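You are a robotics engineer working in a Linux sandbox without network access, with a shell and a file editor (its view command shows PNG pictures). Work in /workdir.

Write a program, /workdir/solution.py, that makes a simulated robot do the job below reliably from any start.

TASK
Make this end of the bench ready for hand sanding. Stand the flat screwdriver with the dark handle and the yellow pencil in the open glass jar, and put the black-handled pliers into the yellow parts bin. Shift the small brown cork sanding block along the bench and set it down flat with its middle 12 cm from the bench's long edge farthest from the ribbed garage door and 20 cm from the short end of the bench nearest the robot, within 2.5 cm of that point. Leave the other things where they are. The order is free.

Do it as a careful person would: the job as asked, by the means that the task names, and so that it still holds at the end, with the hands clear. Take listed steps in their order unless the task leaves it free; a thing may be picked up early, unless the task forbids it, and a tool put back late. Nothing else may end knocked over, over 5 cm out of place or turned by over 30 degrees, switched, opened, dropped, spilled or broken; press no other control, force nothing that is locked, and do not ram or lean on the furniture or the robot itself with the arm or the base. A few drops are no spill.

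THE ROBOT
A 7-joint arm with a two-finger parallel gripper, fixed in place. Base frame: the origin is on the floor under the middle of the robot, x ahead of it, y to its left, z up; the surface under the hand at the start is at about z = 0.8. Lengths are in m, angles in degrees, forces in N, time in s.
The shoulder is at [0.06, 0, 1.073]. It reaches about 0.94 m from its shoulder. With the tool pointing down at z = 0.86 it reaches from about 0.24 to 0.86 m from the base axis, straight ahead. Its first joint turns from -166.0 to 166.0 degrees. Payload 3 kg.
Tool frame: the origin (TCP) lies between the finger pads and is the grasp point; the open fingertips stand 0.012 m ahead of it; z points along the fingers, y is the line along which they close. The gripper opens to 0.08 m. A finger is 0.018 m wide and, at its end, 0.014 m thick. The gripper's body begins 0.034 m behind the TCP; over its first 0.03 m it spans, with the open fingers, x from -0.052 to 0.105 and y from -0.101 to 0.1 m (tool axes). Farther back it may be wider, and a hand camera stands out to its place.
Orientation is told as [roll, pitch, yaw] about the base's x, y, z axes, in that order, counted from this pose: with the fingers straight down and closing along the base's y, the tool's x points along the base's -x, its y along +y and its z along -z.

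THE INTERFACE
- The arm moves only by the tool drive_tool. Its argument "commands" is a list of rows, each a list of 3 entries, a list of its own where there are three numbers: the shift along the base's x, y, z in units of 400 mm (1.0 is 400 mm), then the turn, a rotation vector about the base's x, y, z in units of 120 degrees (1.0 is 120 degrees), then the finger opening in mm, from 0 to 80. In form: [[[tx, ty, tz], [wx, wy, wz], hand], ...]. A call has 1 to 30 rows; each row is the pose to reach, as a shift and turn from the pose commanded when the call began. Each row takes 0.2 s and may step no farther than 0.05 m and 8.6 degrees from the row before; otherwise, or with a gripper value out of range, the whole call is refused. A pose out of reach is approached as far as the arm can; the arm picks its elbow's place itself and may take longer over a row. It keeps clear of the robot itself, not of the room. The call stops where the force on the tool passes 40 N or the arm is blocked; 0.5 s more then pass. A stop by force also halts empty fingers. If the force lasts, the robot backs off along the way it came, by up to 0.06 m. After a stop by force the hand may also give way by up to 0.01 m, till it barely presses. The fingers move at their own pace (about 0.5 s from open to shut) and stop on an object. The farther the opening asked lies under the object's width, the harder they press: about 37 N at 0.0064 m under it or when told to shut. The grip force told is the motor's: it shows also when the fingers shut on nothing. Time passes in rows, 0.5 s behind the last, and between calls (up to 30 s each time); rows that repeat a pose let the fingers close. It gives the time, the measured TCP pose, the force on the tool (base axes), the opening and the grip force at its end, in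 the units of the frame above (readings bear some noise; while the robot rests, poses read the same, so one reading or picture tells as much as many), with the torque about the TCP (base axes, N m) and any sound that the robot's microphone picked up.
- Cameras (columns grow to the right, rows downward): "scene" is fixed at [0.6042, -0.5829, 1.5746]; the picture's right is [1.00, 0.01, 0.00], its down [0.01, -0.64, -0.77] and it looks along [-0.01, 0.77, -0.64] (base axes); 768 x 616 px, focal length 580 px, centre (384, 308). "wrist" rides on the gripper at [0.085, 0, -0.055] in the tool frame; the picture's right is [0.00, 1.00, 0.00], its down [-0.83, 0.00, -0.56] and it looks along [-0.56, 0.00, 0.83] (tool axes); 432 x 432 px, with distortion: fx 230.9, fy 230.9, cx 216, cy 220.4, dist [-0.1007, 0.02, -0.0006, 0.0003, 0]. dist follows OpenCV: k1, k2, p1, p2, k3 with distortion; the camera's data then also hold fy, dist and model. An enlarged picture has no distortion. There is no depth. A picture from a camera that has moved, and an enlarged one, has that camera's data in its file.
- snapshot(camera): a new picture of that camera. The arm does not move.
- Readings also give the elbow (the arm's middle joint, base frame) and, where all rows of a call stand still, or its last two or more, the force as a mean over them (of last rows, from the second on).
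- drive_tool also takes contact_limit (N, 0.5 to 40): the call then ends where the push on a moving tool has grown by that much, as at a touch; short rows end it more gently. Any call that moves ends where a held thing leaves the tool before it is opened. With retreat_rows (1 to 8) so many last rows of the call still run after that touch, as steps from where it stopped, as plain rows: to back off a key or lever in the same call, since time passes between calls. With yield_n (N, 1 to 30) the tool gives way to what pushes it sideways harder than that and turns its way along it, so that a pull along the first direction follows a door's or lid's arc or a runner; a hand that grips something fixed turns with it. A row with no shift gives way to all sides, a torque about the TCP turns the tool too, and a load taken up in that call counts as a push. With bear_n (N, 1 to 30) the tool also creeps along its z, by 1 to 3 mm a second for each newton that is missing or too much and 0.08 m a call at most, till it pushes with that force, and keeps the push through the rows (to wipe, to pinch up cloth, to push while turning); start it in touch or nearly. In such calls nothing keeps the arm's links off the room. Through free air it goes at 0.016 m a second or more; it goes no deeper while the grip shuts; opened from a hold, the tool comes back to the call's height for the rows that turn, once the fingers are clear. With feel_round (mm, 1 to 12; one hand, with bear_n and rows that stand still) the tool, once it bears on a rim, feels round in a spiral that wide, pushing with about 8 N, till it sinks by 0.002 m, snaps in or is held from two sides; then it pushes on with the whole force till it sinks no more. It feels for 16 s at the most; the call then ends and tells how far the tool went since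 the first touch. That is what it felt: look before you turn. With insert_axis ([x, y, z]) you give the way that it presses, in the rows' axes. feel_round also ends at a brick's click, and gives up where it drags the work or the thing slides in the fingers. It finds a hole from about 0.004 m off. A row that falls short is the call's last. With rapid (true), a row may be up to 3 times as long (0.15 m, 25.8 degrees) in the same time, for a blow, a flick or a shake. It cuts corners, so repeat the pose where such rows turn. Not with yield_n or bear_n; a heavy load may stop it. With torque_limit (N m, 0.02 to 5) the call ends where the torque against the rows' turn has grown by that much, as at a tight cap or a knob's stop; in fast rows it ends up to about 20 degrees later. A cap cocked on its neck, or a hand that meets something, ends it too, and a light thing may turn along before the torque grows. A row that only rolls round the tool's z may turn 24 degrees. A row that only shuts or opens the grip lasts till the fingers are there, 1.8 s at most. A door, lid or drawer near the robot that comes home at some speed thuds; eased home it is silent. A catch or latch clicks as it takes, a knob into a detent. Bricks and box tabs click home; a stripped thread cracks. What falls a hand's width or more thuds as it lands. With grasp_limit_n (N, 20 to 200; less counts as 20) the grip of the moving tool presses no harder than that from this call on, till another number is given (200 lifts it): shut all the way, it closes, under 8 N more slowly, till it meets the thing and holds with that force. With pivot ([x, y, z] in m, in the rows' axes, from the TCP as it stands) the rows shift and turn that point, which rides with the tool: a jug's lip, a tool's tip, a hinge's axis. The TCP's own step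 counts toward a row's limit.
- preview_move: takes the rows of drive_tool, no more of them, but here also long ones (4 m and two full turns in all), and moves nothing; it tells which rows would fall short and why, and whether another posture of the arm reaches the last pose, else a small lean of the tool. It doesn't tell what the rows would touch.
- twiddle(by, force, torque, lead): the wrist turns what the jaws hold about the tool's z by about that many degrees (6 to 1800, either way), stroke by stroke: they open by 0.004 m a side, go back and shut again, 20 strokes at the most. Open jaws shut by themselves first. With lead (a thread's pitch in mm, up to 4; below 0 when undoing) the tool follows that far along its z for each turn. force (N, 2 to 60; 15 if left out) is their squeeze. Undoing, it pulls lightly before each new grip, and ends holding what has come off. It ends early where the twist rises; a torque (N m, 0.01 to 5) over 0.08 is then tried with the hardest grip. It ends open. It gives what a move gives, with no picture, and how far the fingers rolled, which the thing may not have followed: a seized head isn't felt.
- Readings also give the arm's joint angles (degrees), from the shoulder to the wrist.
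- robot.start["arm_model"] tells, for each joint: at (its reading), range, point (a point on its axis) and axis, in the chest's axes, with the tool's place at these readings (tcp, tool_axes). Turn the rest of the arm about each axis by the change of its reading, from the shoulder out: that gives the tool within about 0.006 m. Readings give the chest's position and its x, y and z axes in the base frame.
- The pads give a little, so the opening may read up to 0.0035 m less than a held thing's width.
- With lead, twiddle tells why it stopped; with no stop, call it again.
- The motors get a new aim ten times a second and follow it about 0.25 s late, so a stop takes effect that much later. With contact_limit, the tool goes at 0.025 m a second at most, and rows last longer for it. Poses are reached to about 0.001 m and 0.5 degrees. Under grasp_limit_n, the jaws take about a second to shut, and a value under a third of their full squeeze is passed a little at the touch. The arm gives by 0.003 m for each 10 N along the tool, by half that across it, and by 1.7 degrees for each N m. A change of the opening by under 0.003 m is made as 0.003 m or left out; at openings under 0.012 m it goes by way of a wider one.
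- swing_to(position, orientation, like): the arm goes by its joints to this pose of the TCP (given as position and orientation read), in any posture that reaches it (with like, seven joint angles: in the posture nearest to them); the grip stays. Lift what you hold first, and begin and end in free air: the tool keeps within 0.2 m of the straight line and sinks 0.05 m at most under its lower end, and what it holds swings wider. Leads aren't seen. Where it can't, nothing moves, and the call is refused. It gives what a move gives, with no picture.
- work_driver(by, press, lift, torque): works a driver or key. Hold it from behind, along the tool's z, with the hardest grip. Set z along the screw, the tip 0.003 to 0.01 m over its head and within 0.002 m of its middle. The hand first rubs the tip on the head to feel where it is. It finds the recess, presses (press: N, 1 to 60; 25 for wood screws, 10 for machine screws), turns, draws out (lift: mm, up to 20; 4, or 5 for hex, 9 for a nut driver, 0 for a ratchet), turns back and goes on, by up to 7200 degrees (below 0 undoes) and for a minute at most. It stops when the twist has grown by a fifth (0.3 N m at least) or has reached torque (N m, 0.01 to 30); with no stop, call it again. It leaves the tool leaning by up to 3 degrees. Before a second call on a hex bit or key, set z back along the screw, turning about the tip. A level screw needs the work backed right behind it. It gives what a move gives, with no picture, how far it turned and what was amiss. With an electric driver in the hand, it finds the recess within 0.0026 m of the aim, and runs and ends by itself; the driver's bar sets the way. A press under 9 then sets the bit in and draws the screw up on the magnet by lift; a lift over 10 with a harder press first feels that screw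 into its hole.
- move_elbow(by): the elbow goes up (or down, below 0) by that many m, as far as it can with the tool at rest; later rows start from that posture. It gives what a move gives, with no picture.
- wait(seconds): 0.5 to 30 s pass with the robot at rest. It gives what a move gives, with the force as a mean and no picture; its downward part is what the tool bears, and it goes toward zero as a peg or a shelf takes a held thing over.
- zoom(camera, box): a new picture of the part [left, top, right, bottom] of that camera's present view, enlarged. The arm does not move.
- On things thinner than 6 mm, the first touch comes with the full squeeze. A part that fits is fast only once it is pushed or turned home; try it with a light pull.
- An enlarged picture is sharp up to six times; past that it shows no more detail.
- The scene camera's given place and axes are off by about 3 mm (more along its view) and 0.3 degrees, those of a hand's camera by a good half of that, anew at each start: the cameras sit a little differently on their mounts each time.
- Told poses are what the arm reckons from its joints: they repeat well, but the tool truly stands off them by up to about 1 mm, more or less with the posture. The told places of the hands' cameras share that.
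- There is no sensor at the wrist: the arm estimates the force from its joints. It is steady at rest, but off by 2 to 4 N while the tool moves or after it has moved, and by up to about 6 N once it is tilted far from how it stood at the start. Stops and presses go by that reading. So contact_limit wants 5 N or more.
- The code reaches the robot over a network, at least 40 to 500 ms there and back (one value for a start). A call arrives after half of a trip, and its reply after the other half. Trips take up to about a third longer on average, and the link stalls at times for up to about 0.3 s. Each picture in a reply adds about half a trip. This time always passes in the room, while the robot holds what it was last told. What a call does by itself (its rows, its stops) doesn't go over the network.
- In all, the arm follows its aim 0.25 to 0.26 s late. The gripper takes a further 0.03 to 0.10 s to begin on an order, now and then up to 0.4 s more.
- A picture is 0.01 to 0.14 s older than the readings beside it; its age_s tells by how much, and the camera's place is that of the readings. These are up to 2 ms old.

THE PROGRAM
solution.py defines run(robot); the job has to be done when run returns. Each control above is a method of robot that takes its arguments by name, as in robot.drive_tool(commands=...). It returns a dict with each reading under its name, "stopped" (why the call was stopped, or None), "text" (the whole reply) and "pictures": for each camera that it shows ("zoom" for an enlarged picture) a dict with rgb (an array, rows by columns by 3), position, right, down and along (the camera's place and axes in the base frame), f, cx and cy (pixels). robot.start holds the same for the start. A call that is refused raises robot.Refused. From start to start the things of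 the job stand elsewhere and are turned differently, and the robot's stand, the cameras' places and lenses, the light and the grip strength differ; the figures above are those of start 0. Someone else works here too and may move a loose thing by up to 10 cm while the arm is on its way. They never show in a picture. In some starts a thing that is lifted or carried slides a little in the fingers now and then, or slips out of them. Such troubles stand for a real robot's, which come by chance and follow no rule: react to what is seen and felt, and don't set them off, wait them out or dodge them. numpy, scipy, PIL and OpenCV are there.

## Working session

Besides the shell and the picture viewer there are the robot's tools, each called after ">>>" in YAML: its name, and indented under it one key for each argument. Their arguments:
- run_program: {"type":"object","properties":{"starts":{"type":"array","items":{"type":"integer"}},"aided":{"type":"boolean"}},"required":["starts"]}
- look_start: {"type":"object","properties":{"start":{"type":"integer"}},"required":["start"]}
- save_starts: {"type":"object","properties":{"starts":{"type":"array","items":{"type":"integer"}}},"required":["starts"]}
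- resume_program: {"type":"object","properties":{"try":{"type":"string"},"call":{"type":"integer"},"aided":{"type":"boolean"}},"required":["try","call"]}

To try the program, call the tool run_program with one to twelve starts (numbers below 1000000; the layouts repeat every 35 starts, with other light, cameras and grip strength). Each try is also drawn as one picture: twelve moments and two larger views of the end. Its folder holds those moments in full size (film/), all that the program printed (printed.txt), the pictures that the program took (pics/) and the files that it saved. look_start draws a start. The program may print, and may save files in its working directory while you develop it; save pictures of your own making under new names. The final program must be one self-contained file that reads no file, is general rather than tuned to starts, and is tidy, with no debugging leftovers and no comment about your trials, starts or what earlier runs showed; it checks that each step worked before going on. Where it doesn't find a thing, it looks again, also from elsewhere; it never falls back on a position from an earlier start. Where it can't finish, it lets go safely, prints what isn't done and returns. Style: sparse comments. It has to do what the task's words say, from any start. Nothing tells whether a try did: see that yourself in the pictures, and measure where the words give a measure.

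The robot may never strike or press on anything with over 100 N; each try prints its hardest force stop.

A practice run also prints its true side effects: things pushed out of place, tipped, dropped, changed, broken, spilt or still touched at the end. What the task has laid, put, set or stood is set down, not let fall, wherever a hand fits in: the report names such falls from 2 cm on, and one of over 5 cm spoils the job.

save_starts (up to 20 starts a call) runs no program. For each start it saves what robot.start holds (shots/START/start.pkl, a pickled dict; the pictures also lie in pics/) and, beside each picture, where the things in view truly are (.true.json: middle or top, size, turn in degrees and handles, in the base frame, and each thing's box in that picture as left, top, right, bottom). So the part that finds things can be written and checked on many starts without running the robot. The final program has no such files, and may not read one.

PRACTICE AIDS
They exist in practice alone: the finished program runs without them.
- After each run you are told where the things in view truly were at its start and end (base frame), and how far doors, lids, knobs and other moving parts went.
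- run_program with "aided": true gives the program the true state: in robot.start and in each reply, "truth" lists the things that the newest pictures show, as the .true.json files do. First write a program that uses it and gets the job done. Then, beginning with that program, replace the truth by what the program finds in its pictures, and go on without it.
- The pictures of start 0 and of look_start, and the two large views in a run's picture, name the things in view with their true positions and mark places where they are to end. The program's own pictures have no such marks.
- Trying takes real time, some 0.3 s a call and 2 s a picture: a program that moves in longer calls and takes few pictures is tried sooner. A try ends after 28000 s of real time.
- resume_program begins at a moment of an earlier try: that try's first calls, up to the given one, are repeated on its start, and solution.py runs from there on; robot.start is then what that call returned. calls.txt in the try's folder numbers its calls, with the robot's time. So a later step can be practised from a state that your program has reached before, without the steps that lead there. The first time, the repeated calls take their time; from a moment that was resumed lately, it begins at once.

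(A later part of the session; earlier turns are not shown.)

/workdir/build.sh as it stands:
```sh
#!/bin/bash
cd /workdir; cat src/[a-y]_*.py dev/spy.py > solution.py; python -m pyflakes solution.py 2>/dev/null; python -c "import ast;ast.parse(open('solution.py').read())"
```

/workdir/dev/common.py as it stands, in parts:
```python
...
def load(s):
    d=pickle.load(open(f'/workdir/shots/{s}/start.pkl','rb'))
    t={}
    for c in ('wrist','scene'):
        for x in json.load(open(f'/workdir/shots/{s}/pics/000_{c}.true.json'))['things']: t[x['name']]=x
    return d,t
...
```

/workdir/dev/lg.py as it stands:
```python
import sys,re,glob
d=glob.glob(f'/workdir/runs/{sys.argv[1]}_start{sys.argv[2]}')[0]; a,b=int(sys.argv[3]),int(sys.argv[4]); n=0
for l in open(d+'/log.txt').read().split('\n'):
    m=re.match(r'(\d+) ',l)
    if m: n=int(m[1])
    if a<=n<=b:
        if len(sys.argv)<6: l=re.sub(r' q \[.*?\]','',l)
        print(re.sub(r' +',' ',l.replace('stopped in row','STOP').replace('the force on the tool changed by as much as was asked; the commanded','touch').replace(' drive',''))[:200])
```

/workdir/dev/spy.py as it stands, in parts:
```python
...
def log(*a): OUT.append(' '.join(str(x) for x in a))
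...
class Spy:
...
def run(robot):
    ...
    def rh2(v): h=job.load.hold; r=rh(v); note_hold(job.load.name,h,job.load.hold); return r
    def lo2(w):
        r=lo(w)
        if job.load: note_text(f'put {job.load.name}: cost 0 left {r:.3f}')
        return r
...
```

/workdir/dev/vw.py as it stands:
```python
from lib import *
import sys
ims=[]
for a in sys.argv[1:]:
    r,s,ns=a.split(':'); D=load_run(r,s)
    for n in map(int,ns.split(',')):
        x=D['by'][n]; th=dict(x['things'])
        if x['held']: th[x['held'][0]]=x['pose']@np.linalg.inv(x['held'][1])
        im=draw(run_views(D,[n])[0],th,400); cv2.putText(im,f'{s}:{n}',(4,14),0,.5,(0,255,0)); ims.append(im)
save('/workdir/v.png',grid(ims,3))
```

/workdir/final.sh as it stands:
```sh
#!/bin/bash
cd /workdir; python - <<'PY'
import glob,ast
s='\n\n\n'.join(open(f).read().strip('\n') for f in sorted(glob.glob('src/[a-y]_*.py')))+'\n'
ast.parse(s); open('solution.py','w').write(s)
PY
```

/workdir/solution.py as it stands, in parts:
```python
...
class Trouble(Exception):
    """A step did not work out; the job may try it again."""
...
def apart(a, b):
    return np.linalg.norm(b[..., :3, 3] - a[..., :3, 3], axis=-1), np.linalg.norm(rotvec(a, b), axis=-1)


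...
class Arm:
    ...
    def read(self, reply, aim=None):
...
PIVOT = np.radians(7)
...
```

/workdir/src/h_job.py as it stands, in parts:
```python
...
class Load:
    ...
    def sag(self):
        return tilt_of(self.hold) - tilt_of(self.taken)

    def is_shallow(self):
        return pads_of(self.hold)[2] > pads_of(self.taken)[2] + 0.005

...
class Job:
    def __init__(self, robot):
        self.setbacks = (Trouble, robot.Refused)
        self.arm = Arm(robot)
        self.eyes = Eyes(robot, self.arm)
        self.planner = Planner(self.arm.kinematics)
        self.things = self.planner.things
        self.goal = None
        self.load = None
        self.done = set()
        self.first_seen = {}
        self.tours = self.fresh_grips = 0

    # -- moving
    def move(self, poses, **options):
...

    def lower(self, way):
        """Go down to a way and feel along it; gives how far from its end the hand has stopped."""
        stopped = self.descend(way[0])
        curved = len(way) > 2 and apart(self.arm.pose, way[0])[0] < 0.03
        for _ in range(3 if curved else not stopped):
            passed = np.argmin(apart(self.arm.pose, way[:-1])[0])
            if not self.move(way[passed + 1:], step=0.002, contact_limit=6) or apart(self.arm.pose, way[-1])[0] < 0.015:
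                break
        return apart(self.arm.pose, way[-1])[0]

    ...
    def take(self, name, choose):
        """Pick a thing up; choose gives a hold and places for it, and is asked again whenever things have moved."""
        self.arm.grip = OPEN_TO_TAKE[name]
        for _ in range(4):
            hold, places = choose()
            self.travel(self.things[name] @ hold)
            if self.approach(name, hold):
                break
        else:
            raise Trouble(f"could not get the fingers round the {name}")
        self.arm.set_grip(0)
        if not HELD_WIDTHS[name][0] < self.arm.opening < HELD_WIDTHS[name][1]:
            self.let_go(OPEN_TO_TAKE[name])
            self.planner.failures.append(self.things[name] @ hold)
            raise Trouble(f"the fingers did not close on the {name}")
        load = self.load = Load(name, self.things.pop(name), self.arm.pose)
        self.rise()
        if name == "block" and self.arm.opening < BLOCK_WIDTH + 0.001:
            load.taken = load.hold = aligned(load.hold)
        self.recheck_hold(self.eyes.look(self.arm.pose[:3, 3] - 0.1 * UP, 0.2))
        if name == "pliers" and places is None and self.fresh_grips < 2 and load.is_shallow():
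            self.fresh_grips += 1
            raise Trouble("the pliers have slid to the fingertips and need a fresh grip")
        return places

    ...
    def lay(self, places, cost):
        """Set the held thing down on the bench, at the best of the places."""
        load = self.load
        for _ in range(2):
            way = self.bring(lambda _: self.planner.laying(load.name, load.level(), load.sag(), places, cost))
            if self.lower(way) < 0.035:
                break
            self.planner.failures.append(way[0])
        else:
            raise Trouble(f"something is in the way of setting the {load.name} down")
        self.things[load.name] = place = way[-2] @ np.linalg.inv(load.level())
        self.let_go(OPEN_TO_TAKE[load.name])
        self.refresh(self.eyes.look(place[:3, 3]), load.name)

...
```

>>> run_program:
  starts: [117,121,116]
  aided: true

```text
start 117: the program ran to its end; ended at 335 s after 161 calls; force stops 0; side effects: none; picture: runs/029_start117/film.png
truly, at the start (base frame, m): flat screwdriver middle [0.619, -0.114, 0.813], turned 147.0 degrees; brush jar middle [0.819, -0.418, 0.879], turned -29.0 degrees; pencil middle [0.659, -0.239, 0.804], turned -167.0 degrees; pliers middle [0.421, -0.017, 0.808], turned 95.0 degrees; parts bin middle [0.557, -0.668, 0.862], turned 85.0 degrees; sanding block middle [0.799, -0.178, 0.815], turned -180.0 degrees; bench top top [1.49, -0.37, 0.8], turned -180.0 degrees; sheet sander switch middle [0.387, -0.281, 0.969], slid to 0.0 (shut 0.0, open 0.01); sheet sander middle [0.38, -0.275, 0.883], turned -38.0 degrees
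truly, at the end (base frame, m): flat screwdriver middle [0.819, -0.416, 0.903], turned 24.0 degrees; brush jar middle [0.819, -0.418, 0.879], turned -29.0 degrees; pencil middle [0.833, -0.435, 0.876], turned -135.0 degrees; parts bin middle [0.557, -0.668, 0.863], turned 85.0 degrees; sanding block middle [0.471, -0.068, 0.815], turned -180.0 degrees; rear paper clamp middle [0.347, -0.22, 0.819], turned to -0.0 degrees (shut 0.0, open 70.0); sheet sander middle [0.38, -0.275, 0.883], turned -38.0 degrees; front paper clamp middle [0.49, -0.331, 0.819], turned to -0.0 degrees (shut 0.0, open 70.0)
truly, parts that move: sheet sander switch slides from 0 (shut) to 10 (open) mm: 0 at the start, 0 to 0 on the way, 0 at the end; front paper clamp turns from 0 (shut) to 70 (open) degrees: -0 at the start, -0 to -0 on the way, -0 at the end; rear paper clamp turns from 0 (shut) to 70 (open) degrees: -0 at the start, -0 to -0 on the way, -0 at the end

start 121: the program ran to its end; ended at 544 s after 274 calls; force stops 0; side effects: none; picture: runs/029_start121/film.png
truly, at the start (base frame, m): flat screwdriver middle [0.376, -0.208, 0.813], turned -168.0 degrees; brush jar middle [0.718, -0.3, 0.879], turned -115.0 degrees; pencil middle [0.494, -0.269, 0.804], turned -122.0 degrees; pliers middle [0.157, -0.394, 0.808], turned 29.0 degrees; parts bin middle [0.723, -0.597, 0.862], turned 34.0 degrees; sanding block middle [0.488, -0.085, 0.815], turned -135.0 degrees; sheet sander switch middle [0.331, -0.49, 0.969], slid to 0.0 (shut 0.0, open 0.01); sheet sander middle [0.322, -0.492, 0.883], turned 7.0 degrees; rear paper clamp middle [0.259, -0.475, 0.819], turned to -0.0 degrees (shut 0.0, open 70.0); front paper clamp middle [0.439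, -0.453, 0.819], turned to -0.0 degrees (shut 0.0, open 70.0)
truly, at the end (base frame, m): flat screwdriver middle [0.715, -0.299, 0.905], turned -114.0 degrees; brush jar middle [0.718, -0.301, 0.879], turned -115.0 degrees; pencil middle [0.726, -0.303, 0.872], turned -45.0 degrees; pliers middle [0.718, -0.584, 0.812], turned 142.0 degrees; parts bin middle [0.718, -0.591, 0.862], turned 34.0 degrees; sanding block middle [0.241, -0.283, 0.815], turned 45.0 degrees; sheet sander switch middle [0.331, -0.49, 0.969], slid to 0.0 (shut 0.0, open 0.01); rear paper clamp middle [0.259, -0.475, 0.819], turned to -0.0 degrees (shut 0.0, open 70.0); sheet sander middle [0.322, -0.492, 0.883], turned 7.0 degrees; front paper clamp middle [0.439, -0.453, 0.819], turned to -0.0 degrees (shut 0.0, open 70.0)
truly, parts that move: sheet sander switch slides from 0 (shut) to 10 (open) mm: 0 at the start, 0 to 0 on the way, 0 at the end; rear paper clamp turns from 0 (shut) to 70 (open) degrees: -0 at the start, -0 to -0 on the way, -0 at the end; front paper clamp turns from 0 (shut) to 70 (open) degrees: -0 at the start, -0 to -0 on the way, -0 at the end
pliers: something is in the way of setting the pliers down
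screwdriver: the screwdriver slipped out of the fingers

start 116: the program ran to its end; ended at 358 s after 172 calls; force stops 0; side effects: none; picture: runs/029_start116/film.png
truly, at the start (base frame, m): flat screwdriver middle [0.527, -0.012, 0.813], turned -78.0 degrees; brush jar middle [0.471, 0.249, 0.879], turned 39.0 degrees; pencil middle [0.587, 0.105, 0.804], turned -32.0 degrees; pliers middle [0.674, -0.256, 0.808], turned 92.0 degrees; parts bin middle [0.723, 0.293, 0.862], turned -71.0 degrees; sanding block middle [0.425, -0.094, 0.815], turned -45.0 degrees; bench top top [0.092, 0.785, 0.8], turned -45.0 degrees; long mitred rail middle [0.387, 0.339, 0.819], turned 43.0 degrees; picture frame middle [0.262, 0.482, 0.806], turned -45.0 degrees
truly, at the end (base frame, m): flat screwdriver middle [0.472, 0.248, 0.903], turned -20.0 degrees; brush jar middle [0.471, 0.249, 0.879], turned 39.0 degrees; pencil middle [0.463, 0.249, 0.871], turned 50.0 degrees; parts bin middle [0.732, 0.296, 0.862], turned -71.0 degrees; sanding block middle [0.598, -0.147, 0.815], turned 135.0 degrees; bench top top [0.092, 0.785, 0.8], turned -45.0 degrees; sheet sander switch middle [0.809, -0.057, 0.969], slid to 0.0 (shut 0.0, open 0.01); rear paper clamp middle [0.794, -0.129, 0.819], turned to -0.0 degrees (shut 0.0, open 70.0); sheet sander middle [0.81, -0.066, 0.883], turned 97.0 degrees; front paper clamp middle [0.771, 0.05, 0.819], turned to -0.0 degrees (shut 0.0, open 70.0)
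truly, parts that move: front paper clamp turns from 0 (shut) to 70 (open) degrees: -0 at the start, -0 to -0 on the way, -0 at the end; sheet sander switch slides from 0 (shut) to 10 (open) mm: 0 at the start, 0 to 0 on the way, 0 at the end; rear paper clamp turns from 0 (shut) to 70 (open) degrees: -0 at the start, -0 to -0 on the way, -0 at the end
```

```bash
cd /workdir/dev && python sum.py 029 | cut -c1-420; python lg.py 029 121 84 128 | cut -c1-130
```

```text
029_start116 SURVEY T:pen L (g0 l10) T:pen P (g0 l1) C 0.7 T:pli P <99 parts bin 7> (g0 l1) [drop 40 t1] C 2.44 T:scr P {127 [72 -0 22] 18 -> [68 -0 27] 19} (g0 l3) C 0.53 T:blo {157 [ 1 0 18] -0 -> [-2 0 21] -0} L (g0 l8)  cpu 38 MB 231
029_start117 SURVEY T:pen L (g0 l8) T:pen P (g0 l0) C 0.71 T:pli P (g0 l8) [drop 55 t0] C 3.56 T:scr P {120 [72 -0 22] 17 -> [72 -0 21] 16} (g0 l1) C 0.55 T:blo L (g0 l8)  cpu 36 MB 231
029_start121 SURVEY T:pen L (g0 l10) T:pen P (g0 l1) C 0.64 0.64 T:pli {88 [64 0 32] 20 -> [-10 -8 81] 96} L {93 [-10 -8 81] 96 -> [ -9 -10 82] 95} (g0 l181) {106 [ -9 -10 82] 95 -> [-7 -6 83] 93} (g0 l173) 
    !!116 PRINT pliers: something is in the way of setting the pliers down
    ASIDE L {120 [-7 -6 83] 93 -> [ 3 -3 86] 85} (g0 l166) (g0 l15) SURVEY T:pli P (g0 l1) <193 parts bin 5> [drop 55 t1] C 4.55 T:scr {212 [73 -0 21] 18 -> [67 0 30] 16} P {216 [67 0 30] 16 -> [66 0 43] 17} {220 [66 0 43] 17 -> [67 0 41] 16} 
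    ##226  op 0.0 screwdriver t88 inhand [141.   1.  51.] stopped in row 8: the held thing left the tool; the commanded pose is now the measured one 
    
    !!227 PRINT screwdriver: the screwdriver slipped out of the fingers
    ASIDE SURVEY C 0.52 0.6 T:blo L (g0 l8)  cpu 60 MB 266
86 161.5 [0.09, -0.423, 0.816] F 3.0 op 0.0564 
87 163.3 [0.09, -0.423, 0.834] F -2.0 op 0.0545 pliers t7 inhand [63. 2. 43.] 
88 166.8 [0.09, -0.423, 1.101] F -1.6 op 0.0538 pliers t75 inhand [-10. -2. 85.] 
 hold pliers [64. 0. 32.] 20 -> [-10. -8. 81.] 96
== lay cpu 28
91 168.8 [0.091, -0.423, 1.116] F -1.9 op 0.0538 pliers t75 inhand [-11. -1. 85.] 
92 169.8 [0.09, -0.423, 1.145] F -2.1 op 0.0538 pliers t75 inhand [-10. -1. 86.] 
93 172.3 [0.245, -0.263, 1.144] F -1.0 op 0.0538 pliers t76 inhand [-10. -2. 85.] 
 hold pliers [-10. -8. 81.] 96 -> [ -9. -10. 82.] 95
96 174.2 [0.243, -0.265, 1.145] F -1.0 op 0.0538 pliers t76 inhand [-11. -2. 85.] 
97 181.4 [0.243, -0.265, 0.984] F -0.7 op 0.0538 pliers t76 inhand [-11. -1. 85.] 
98 187.9 [0.205, -0.297, 0.967] F -0.1 op 0.0531 pliers t75 inhand [-8. 1. 86.] STOP 29: touch po 
99 189.3 [0.205, -0.296, 0.967] F 3.1 op 0.0531 pliers t75 inhand [-8. 1. 86.] 
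100 190.9 [0.202, -0.299, 0.966] F -1.5 op 0.0531 pliers t72 inhand [-5. 1. 86.] STOP 5: touch pos 
101 192.4 [0.202, -0.3, 0.966] F -1.5 op 0.0531 pliers t73 inhand [-6. 2. 86.] 
102 193.8 [0.2, -0.302, 0.964] F 0.7 op 0.0531 pliers t71 inhand [-4. 1. 86.] STOP 4: touch pos 
103 195.3 [0.2, -0.302, 0.964] F 0.9 op 0.0531 pliers t71 inhand [-4. 1. 86.] 
 put pliers: cost 0 left 0.181
104 196.7 [0.2, -0.302, 0.982] F -1.8 op 0.0531 pliers t71 inhand [-4. 2. 86.] 
105 199.1 [0.2, -0.302, 1.144] F -1.4 op 0.0528 pliers t74 inhand [-7. 3. 87.] 
106 200.2 [0.212, -0.279, 1.143] F -0.9 op 0.0525 pliers t73 inhand [-7. 2. 87.] 
 hold pliers [ -9. -10. 82.] 95 -> [-7. -6. 83.] 93
109 202.1 [0.207, -0.282, 1.143] F -1.8 op 0.0525 pliers t73 inhand [-7. 3. 87.] 
110 209.3 [0.208, -0.282, 0.983] F -0.9 op 0.0525 pliers t74 inhand [-7. 3. 86.] 
111 215.2 [0.172, -0.312, 0.966] F 1.9 op 0.0525 pliers t72 inhand [-5. 3. 87.] STOP 26: touch po 
112 216.7 [0.173, -0.312, 0.966] F 3.6 op 0.0525 pliers t72 inhand [-5. 4. 87.] 
113 218.3 [0.169, -0.315, 0.963] F -1.2 op 0.0525 pliers t69 inhand [-2. 4. 86.] STOP 5: touch pos 
114 219.8 [0.169, -0.315, 0.964] F -1.1 op 0.0525 pliers t69 inhand [-2. 3. 87.] 
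115 221.9 [0.161, -0.322, 0.96] F 0.8 op 0.0525 pliers t66 inhand [ 3. 4. 87.] STOP 8: touch pos 
116 223.4 [0.161, -0.32, 0.96] F 4.0 op 0.0525 pliers t66 inhand [ 3. 5. 86.] 
 put pliers: cost 0 left 0.173
PRINT pliers: something is in the way of setting the pliers down
== put_aside cpu 29
== lay cpu 29
117 224.9 [0.162, -0.32, 0.976] F -0.9 op 0.0525 pliers t66 inhand [ 3. 4. 86.] 
118 227.4 [0.162, -0.321, 1.142] F -1.1 op 0.0525 pliers t66 inhand [ 3. 4. 86.] 
119 234.1 [0.143, -0.353, 1.148] F -1.5 op 0.0525 pliers t78 inhand [ 2. 4. 86.] 
120 237.3 [0.136, -0.367, 1.142] F -2.4 op 0.0525 pliers t66 inhand [ 3. 4. 87.] 
 hold pliers [-7. -6. 83.] 93 -> [ 3. -3. 86.] 85
123 239.2 [0.158, -0.36, 1.137] F -1.9 op 0.0525 pliers t66 inhand [ 3. 4. 87.] 
 hold pliers [ 3. -3. 86.] 85 -> [ 3. -3. 86.] 85
126 247.0 [0.157, -0.36, 0.978] F -1.1 op 0.0521 pliers t69 inhand [-0. 5. 88.] 
127 252.4 [0.194, -0.347, 0.96] F 1.1 op 0.0521 pliers t65 inhand [ 4. 6. 87.] STOP 24: touch po 
128 253.9 [0.193, -0.347, 0.96] F 2.7 op 0.0521 pliers t66 inhand [ 4. 6. 86.] 
```

```bash
cd /workdir/dev && python lg.py 029 121 208 229 | cut -c1-150; python lg.py 029 116 95 108 | cut -c1-150;  python lg.py 029 121 186 199 | cut -c1-150; python vw.py 029:121:213,214,217,221,222
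```

```text
210 432.7 [0.45, -0.19, 0.814] F 1.2 op 0.0314 
211 434.0 [0.45, -0.19, 0.834] F -1.7 op 0.0304 screwdriver t2 inhand [69. -2. 37.] 
212 436.2 [0.45, -0.19, 0.995] F -1.5 op 0.0294 screwdriver t5 inhand [68. -3. 40.] 
 hold screwdriver [73. -0. 21.] 18 -> [67. 0. 30.] 16
== put_in cpu 49
215 437.9 [0.45, -0.19, 1.006] F -2.1 op 0.0294 screwdriver t5 inhand [68. -3. 40.] 
216 442.8 [0.728, -0.272, 1.159] F 1.8 op 0.0284 screwdriver t79 inhand [68. -2. 43.] 
 see jar [ 0.719 -0.298 0.8 ] 45 err [1. 2.] [0.5]
 hold screwdriver [67. 0. 30.] 16 -> [66. 0. 43.] 17
219 444.3 [0.729, -0.272, 1.164] F 0.4 op 0.0274 screwdriver t77 inhand [70. -2. 43.] 
220 445.8 [0.727, -0.284, 1.163] F 0.2 op 0.0274 screwdriver t77 inhand [69. -2. 43.] 
 see jar [ 0.719 -0.298 0.8 ] 45 err [1. 2.] [0.5]
 hold screwdriver [66. 0. 43.] 17 -> [67. 0. 41.] 16
223 447.6 [0.728, -0.283, 1.163] F 0.3 op 0.0274 screwdriver t78 inhand [69. -2. 43.] 
224 449.7 [0.728, -0.283, 1.13] F 0.5 op 0.0274 screwdriver t78 inhand [69. -2. 43.] 
225 456.4 [0.725, -0.287, 1.071] F 1.5 op 0.0274 screwdriver t78 inhand [69. -2. 43.] 
 MOVED pencil [0.725, -0.305, 0.872] [0.727, -0.301, 0.873] -44.0 -45.0 tilt 158
226 458.3 [0.723, -0.289, 1.057] F 1.1 op 0.0 screwdriver t88 inhand [141. 1. 51.] STOP 8: the held thing left the tool; the commanded pose is now the
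227 459.7 [0.724, -0.289, 1.057] F 1.4 op 0.0 screwdriver t87 inhand [141. 2. 60.] 
PRINT screwdriver: the screwdriver slipped out of the fingers
== put_aside cpu 50
== survey cpu 50
228 465.7 [0.594, -0.226, 1.145] F 1.4 op 0.0 
96 219.9 [0.704, 0.285, 0.958] F -0.8 op 0.054 pliers t49 inhand [37. 8. 60.] 
97 221.9 [0.704, 0.285, 0.933] F -1.0 op 0.054 pliers t49 inhand [37. 8. 60.] 
98 223.8 [0.701, 0.284, 0.928] F -1.2 op 0.054 pliers t47 inhand [39. 8. 59.] STOP 6: touch pos 
99 225.3 [0.701, 0.284, 0.928] F -1.4 op 0.054 pliers t47 inhand [39. 8. 59.] 
 MOVED parts bin [0.724, 0.293, 0.863] [0.73, 0.296, 0.862] -71.0 -71.0 tilt 0
100 228.8 [0.692, 0.28, 0.911] F -0.3 op 0.054 pliers t38 inhand [45. 8. 52.] STOP 13: touch po 
101 230.3 [0.692, 0.28, 0.912] F 2.5 op 0.054 pliers t39 inhand [45. 8. 51.] 
102 233.3 [0.681, 0.276, 0.898] F 2.4 op 0.054 pliers t32 inhand [51. 8. 45.] 
 put pliers: cost 0 left 0.001
 see bin [0.728 0.292 0.8 ] -161 err [-2. -4.] [0.64]
 hold pliers [45. 0. 52.] 42 -> [45. 0. 52.] 42
105 235.3 [0.682, 0.276, 0.898] F 1.5 op 0.054 pliers t32 inhand [51. 8. 46.] 
106 236.5 [0.682, 0.276, 0.896] F 1.2 op 0.054 pliers t31 inhand [51. 8. 44.] 
 MOVED pliers [0.733, 0.286, 0.852] [0.727, 0.283, 0.812] 18.0 17.0 tilt 1
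107 238.3 [0.681, 0.276, 0.894] F 1.3 op 0.0659 
108 239.8 [0.682, 0.277, 0.914] F 1.2 op 0.0659 
186 392.0 [0.712, -0.581, 0.979] F -2.6 op 0.0541 pliers t58 inhand [-64. -7. 30.] 
187 393.9 [0.712, -0.582, 0.954] F -3.3 op 0.0541 pliers t58 inhand [-65. -7. 30.] 
188 398.2 [0.727, -0.595, 0.935] F -0.5 op 0.0541 pliers t52 inhand [-65. -7. 24.] STOP 19: touch po 
189 399.6 [0.727, -0.594, 0.935] F -0.7 op 0.0541 pliers t52 inhand [-66. -7. 23.] 
190 402.1 [0.735, -0.601, 0.926] F 2.0 op 0.0541 pliers t46 inhand [-67. -7. 18.] 
 put pliers: cost 0 left 0.001
 see bin [ 0.723 -0.592 0.8 ] 125 err [1. 4.] [0.6]
 hold pliers [-63. -0. 25.] 165 -> [-63. -0. 25.] 165
193 403.6 [0.735, -0.6, 0.925] F 0.7 op 0.0541 pliers t45 inhand [-67. -7. 18.] 
 MOVED parts bin [0.721, -0.595, 0.862] [0.718, -0.591, 0.862] 34.0 34.0 tilt 0
194 404.8 [0.734, -0.599, 0.921] F 0.6 op 0.0541 pliers t43 inhand [-67. -7. 15.] 
 MOVED pliers [0.707, -0.567, 0.867] [0.718, -0.584, 0.812] 140.0 142.0 tilt 1
195 406.4 [0.734, -0.599, 0.92] F -1.1 op 0.066 
196 407.7 [0.734, -0.599, 0.939] F -1.6 op 0.066 
197 408.9 [0.734, -0.599, 0.994] F -2.1 op 0.066 
== confirm pliers cpu 45
 see bin [ 0.719 -0.588 0.8 ] 124 err [1. 3.] [0.59]
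 dark share 4.55
== take screwdriver cpu 46
```

View /workdir/v.png

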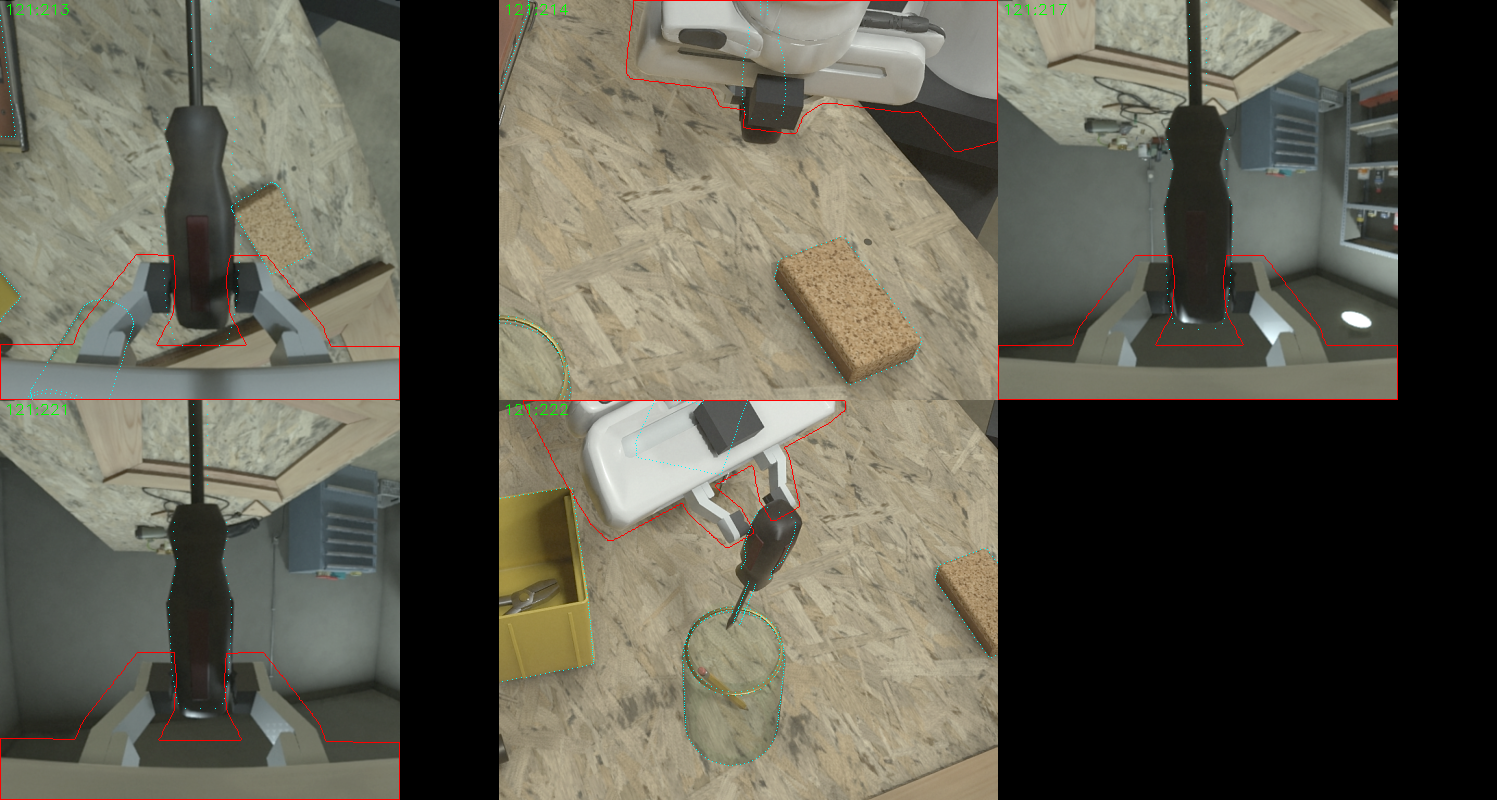

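```bash
cd /workdir && python - <<'EOF'
def sub(p,a,b):
    s=open(p).read(); assert s.count(a)==1,(p,s.count(a),a); open(p,'w').write(s.replace(a,b))
p='src/h_job.py'
sub(p,'''        if name == "pliers" and places is None and self.fresh_grips < 2 and load.is_shallow():
            self.fresh_grips += 1
            raise Trouble("the pliers have slid to the fingertips and need a fresh grip")
''','''        if places is None and self.fresh_grips.count(name) < 2 and load.is_shallow():
            self.fresh_grips.append(name)
            raise Trouble(f"the {name} slid to the fingertips, which calls for a fresh grip")
''')
sub(p,'        self.tours = self.fresh_grips = 0\n','        self.fresh_grips = []\n        self.tours = 0\n')
sub(p,'    def lower(self, way):','    def lower(self, way, touches=3):')
sub(p,'for _ in range(3 if curved else not stopped):','for _ in range(touches if curved else not stopped):')
sub(p,'if self.lower(way) < 0.035:','if self.lower(way, 8 if abs(load.sag()) > PIVOT else 3) < 0.035:')
sub(p,'''            if not self.move(way[passed + 1:], step=0.002, contact_limit=6) or apart(self.arm.pose, way[-1])[0] < 0.015:
''','''            touched = self.move(way[passed + 1:], step=0.002, contact_limit=6)
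            if not touched or apart(self.arm.pose, way[-1])[0] < 0.015:
''')
sub('dev/spy.py','''    def lo2(w):
        r=lo(w)''','''    def lo2(w,*a):
        r=lo(w,*a)''')
EOF
./final.sh; sed -n '/^class Job/,$p' solution.py | sed -n 1,75p; cd dev; python - <<'EOF'
import glob,re
# how often would the fresh grip fire: first recheck after a take, z change in the thing's frame
from lib import *
n=0;hit=[]
for d in sorted(glob.glob('/workdir/runs/02[3-9]_start*')):
    L=open(d+'/log.txt').read().split('\n'); fresh=False
    for l in L:
        if l.startswith('== take'): fresh=True
        elif l.startswith('=='): fresh=False
        elif fresh and l.startswith('   hold'):
            fresh=False; m=re.match(r' +hold (\w+) \[(.*?)\] (\S+) -> \[(.*?)\] (\S+)',l); n+=1
            z=[]
            for c,a in ((m[2],m[3]),(m[4],m[5])):
                c=np.array(c.split(),float)-[0,0,3.5]; a=np.radians(float(a)); z.append(np.sign(np.cos(a))*(c[2]*np.cos(a)-np.sign(np.cos(a))*abs(np.sin(a))*c[0]*np.sign(np.sin(a)*np.cos(a)+1e-9)))
            if abs(z[1]-z[0])>3: hit.append((d[-12:],m[1],round(z[1]-z[0])))
print(n,hit)
EOF
```

```text
class Job:
    def __init__(self, robot):
        self.setbacks = (Trouble, robot.Refused)
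        self.arm = Arm(robot)
        self.eyes = Eyes(robot, self.arm)
        self.planner = Planner(self.arm.kinematics)
        self.things = self.planner.things
        self.goal = None
        self.load = None
        self.done = set()
        self.first_seen = {}
        self.fresh_grips = []
        self.tours = 0

    # -- moving

    def move(self, poses, **options):
        stopped = self.arm.follow(poses, **options)
        if self.load and stopped:
            self.arm.set_grip(0)
        if self.load and self.arm.opening < 0.0025:
            name, self.load = self.load.name, None
            raise Trouble(f"the {name} slipped out of the fingers")
        return stopped

    def route(self, goal):
        points = self.load.points() if self.load else hand_points(0.08)
        return self.planner.route(self.arm.aim, self.arm.joints, goal, points)

    def column(self, pose, start, end):
        return self.arm.kinematics.raised(pose, span(start, end, 0.02))

    def rise(self):
        foot = self.arm.aim
        height = self.route(foot)[0][0, 2, 3] - foot[2, 3]
        if height > 0.002:
            way = self.column(foot, 0, height)
            self.move(way[1:2], step=0.007)
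            self.move(way[2:])

    def travel(self, goal):
        """Go up, and across to above the goal."""
        self.rise()
        path, joints = self.route(goal)
        stopped = self.move(path)
        if stopped == FELL_SHORT:
            self.move([shift(z=0.06) @ self.arm.aim])
            stopped = self.arm.swing(shift(z=0.06) @ path[-1], joints)
            if stopped is None or stopped == FELL_SHORT:
                stopped = self.move(path[-1:])
        if stopped:
            self.planner.failures.append(goal)
            raise Trouble(f"the hand did not get to its place: {stopped}")
        self.arm.lift_elbow(joints)

    def descend(self, goal, height=0.0, contact_limit=8):
        """Go down to a height over the goal, unless something is in the way."""
        start = max(self.arm.aim[2, 3] - goal[2, 3], height)
        options = {"contact_limit": contact_limit} if contact_limit else {}
        return self.move(self.column(goal, start, height), **options)

    def lower(self, way, touches=3):
        """Go down to a way and feel along it; gives how far from its end the hand has stopped."""
        stopped = self.descend(way[0])
        curved = len(way) > 2 and apart(self.arm.pose, way[0])[0] < 0.03
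        for _ in range(touches if curved else not stopped):
            passed = np.argmin(apart(self.arm.pose, way[:-1])[0])
            touched = self.move(way[passed + 1:], step=0.002, contact_limit=6)
            if not touched or apart(self.arm.pose, way[-1])[0] < 0.015:
                break
        return apart(self.arm.pose, way[-1])[0]

    # -- looking

    def tour(self, bench):Traceback (most recent call last):
  File "<stdin>", line 6, in <module>
FileNotFoundError: [Errno 2] No such file or directory: '/workdir/runs/024_start108/log.txt'
```

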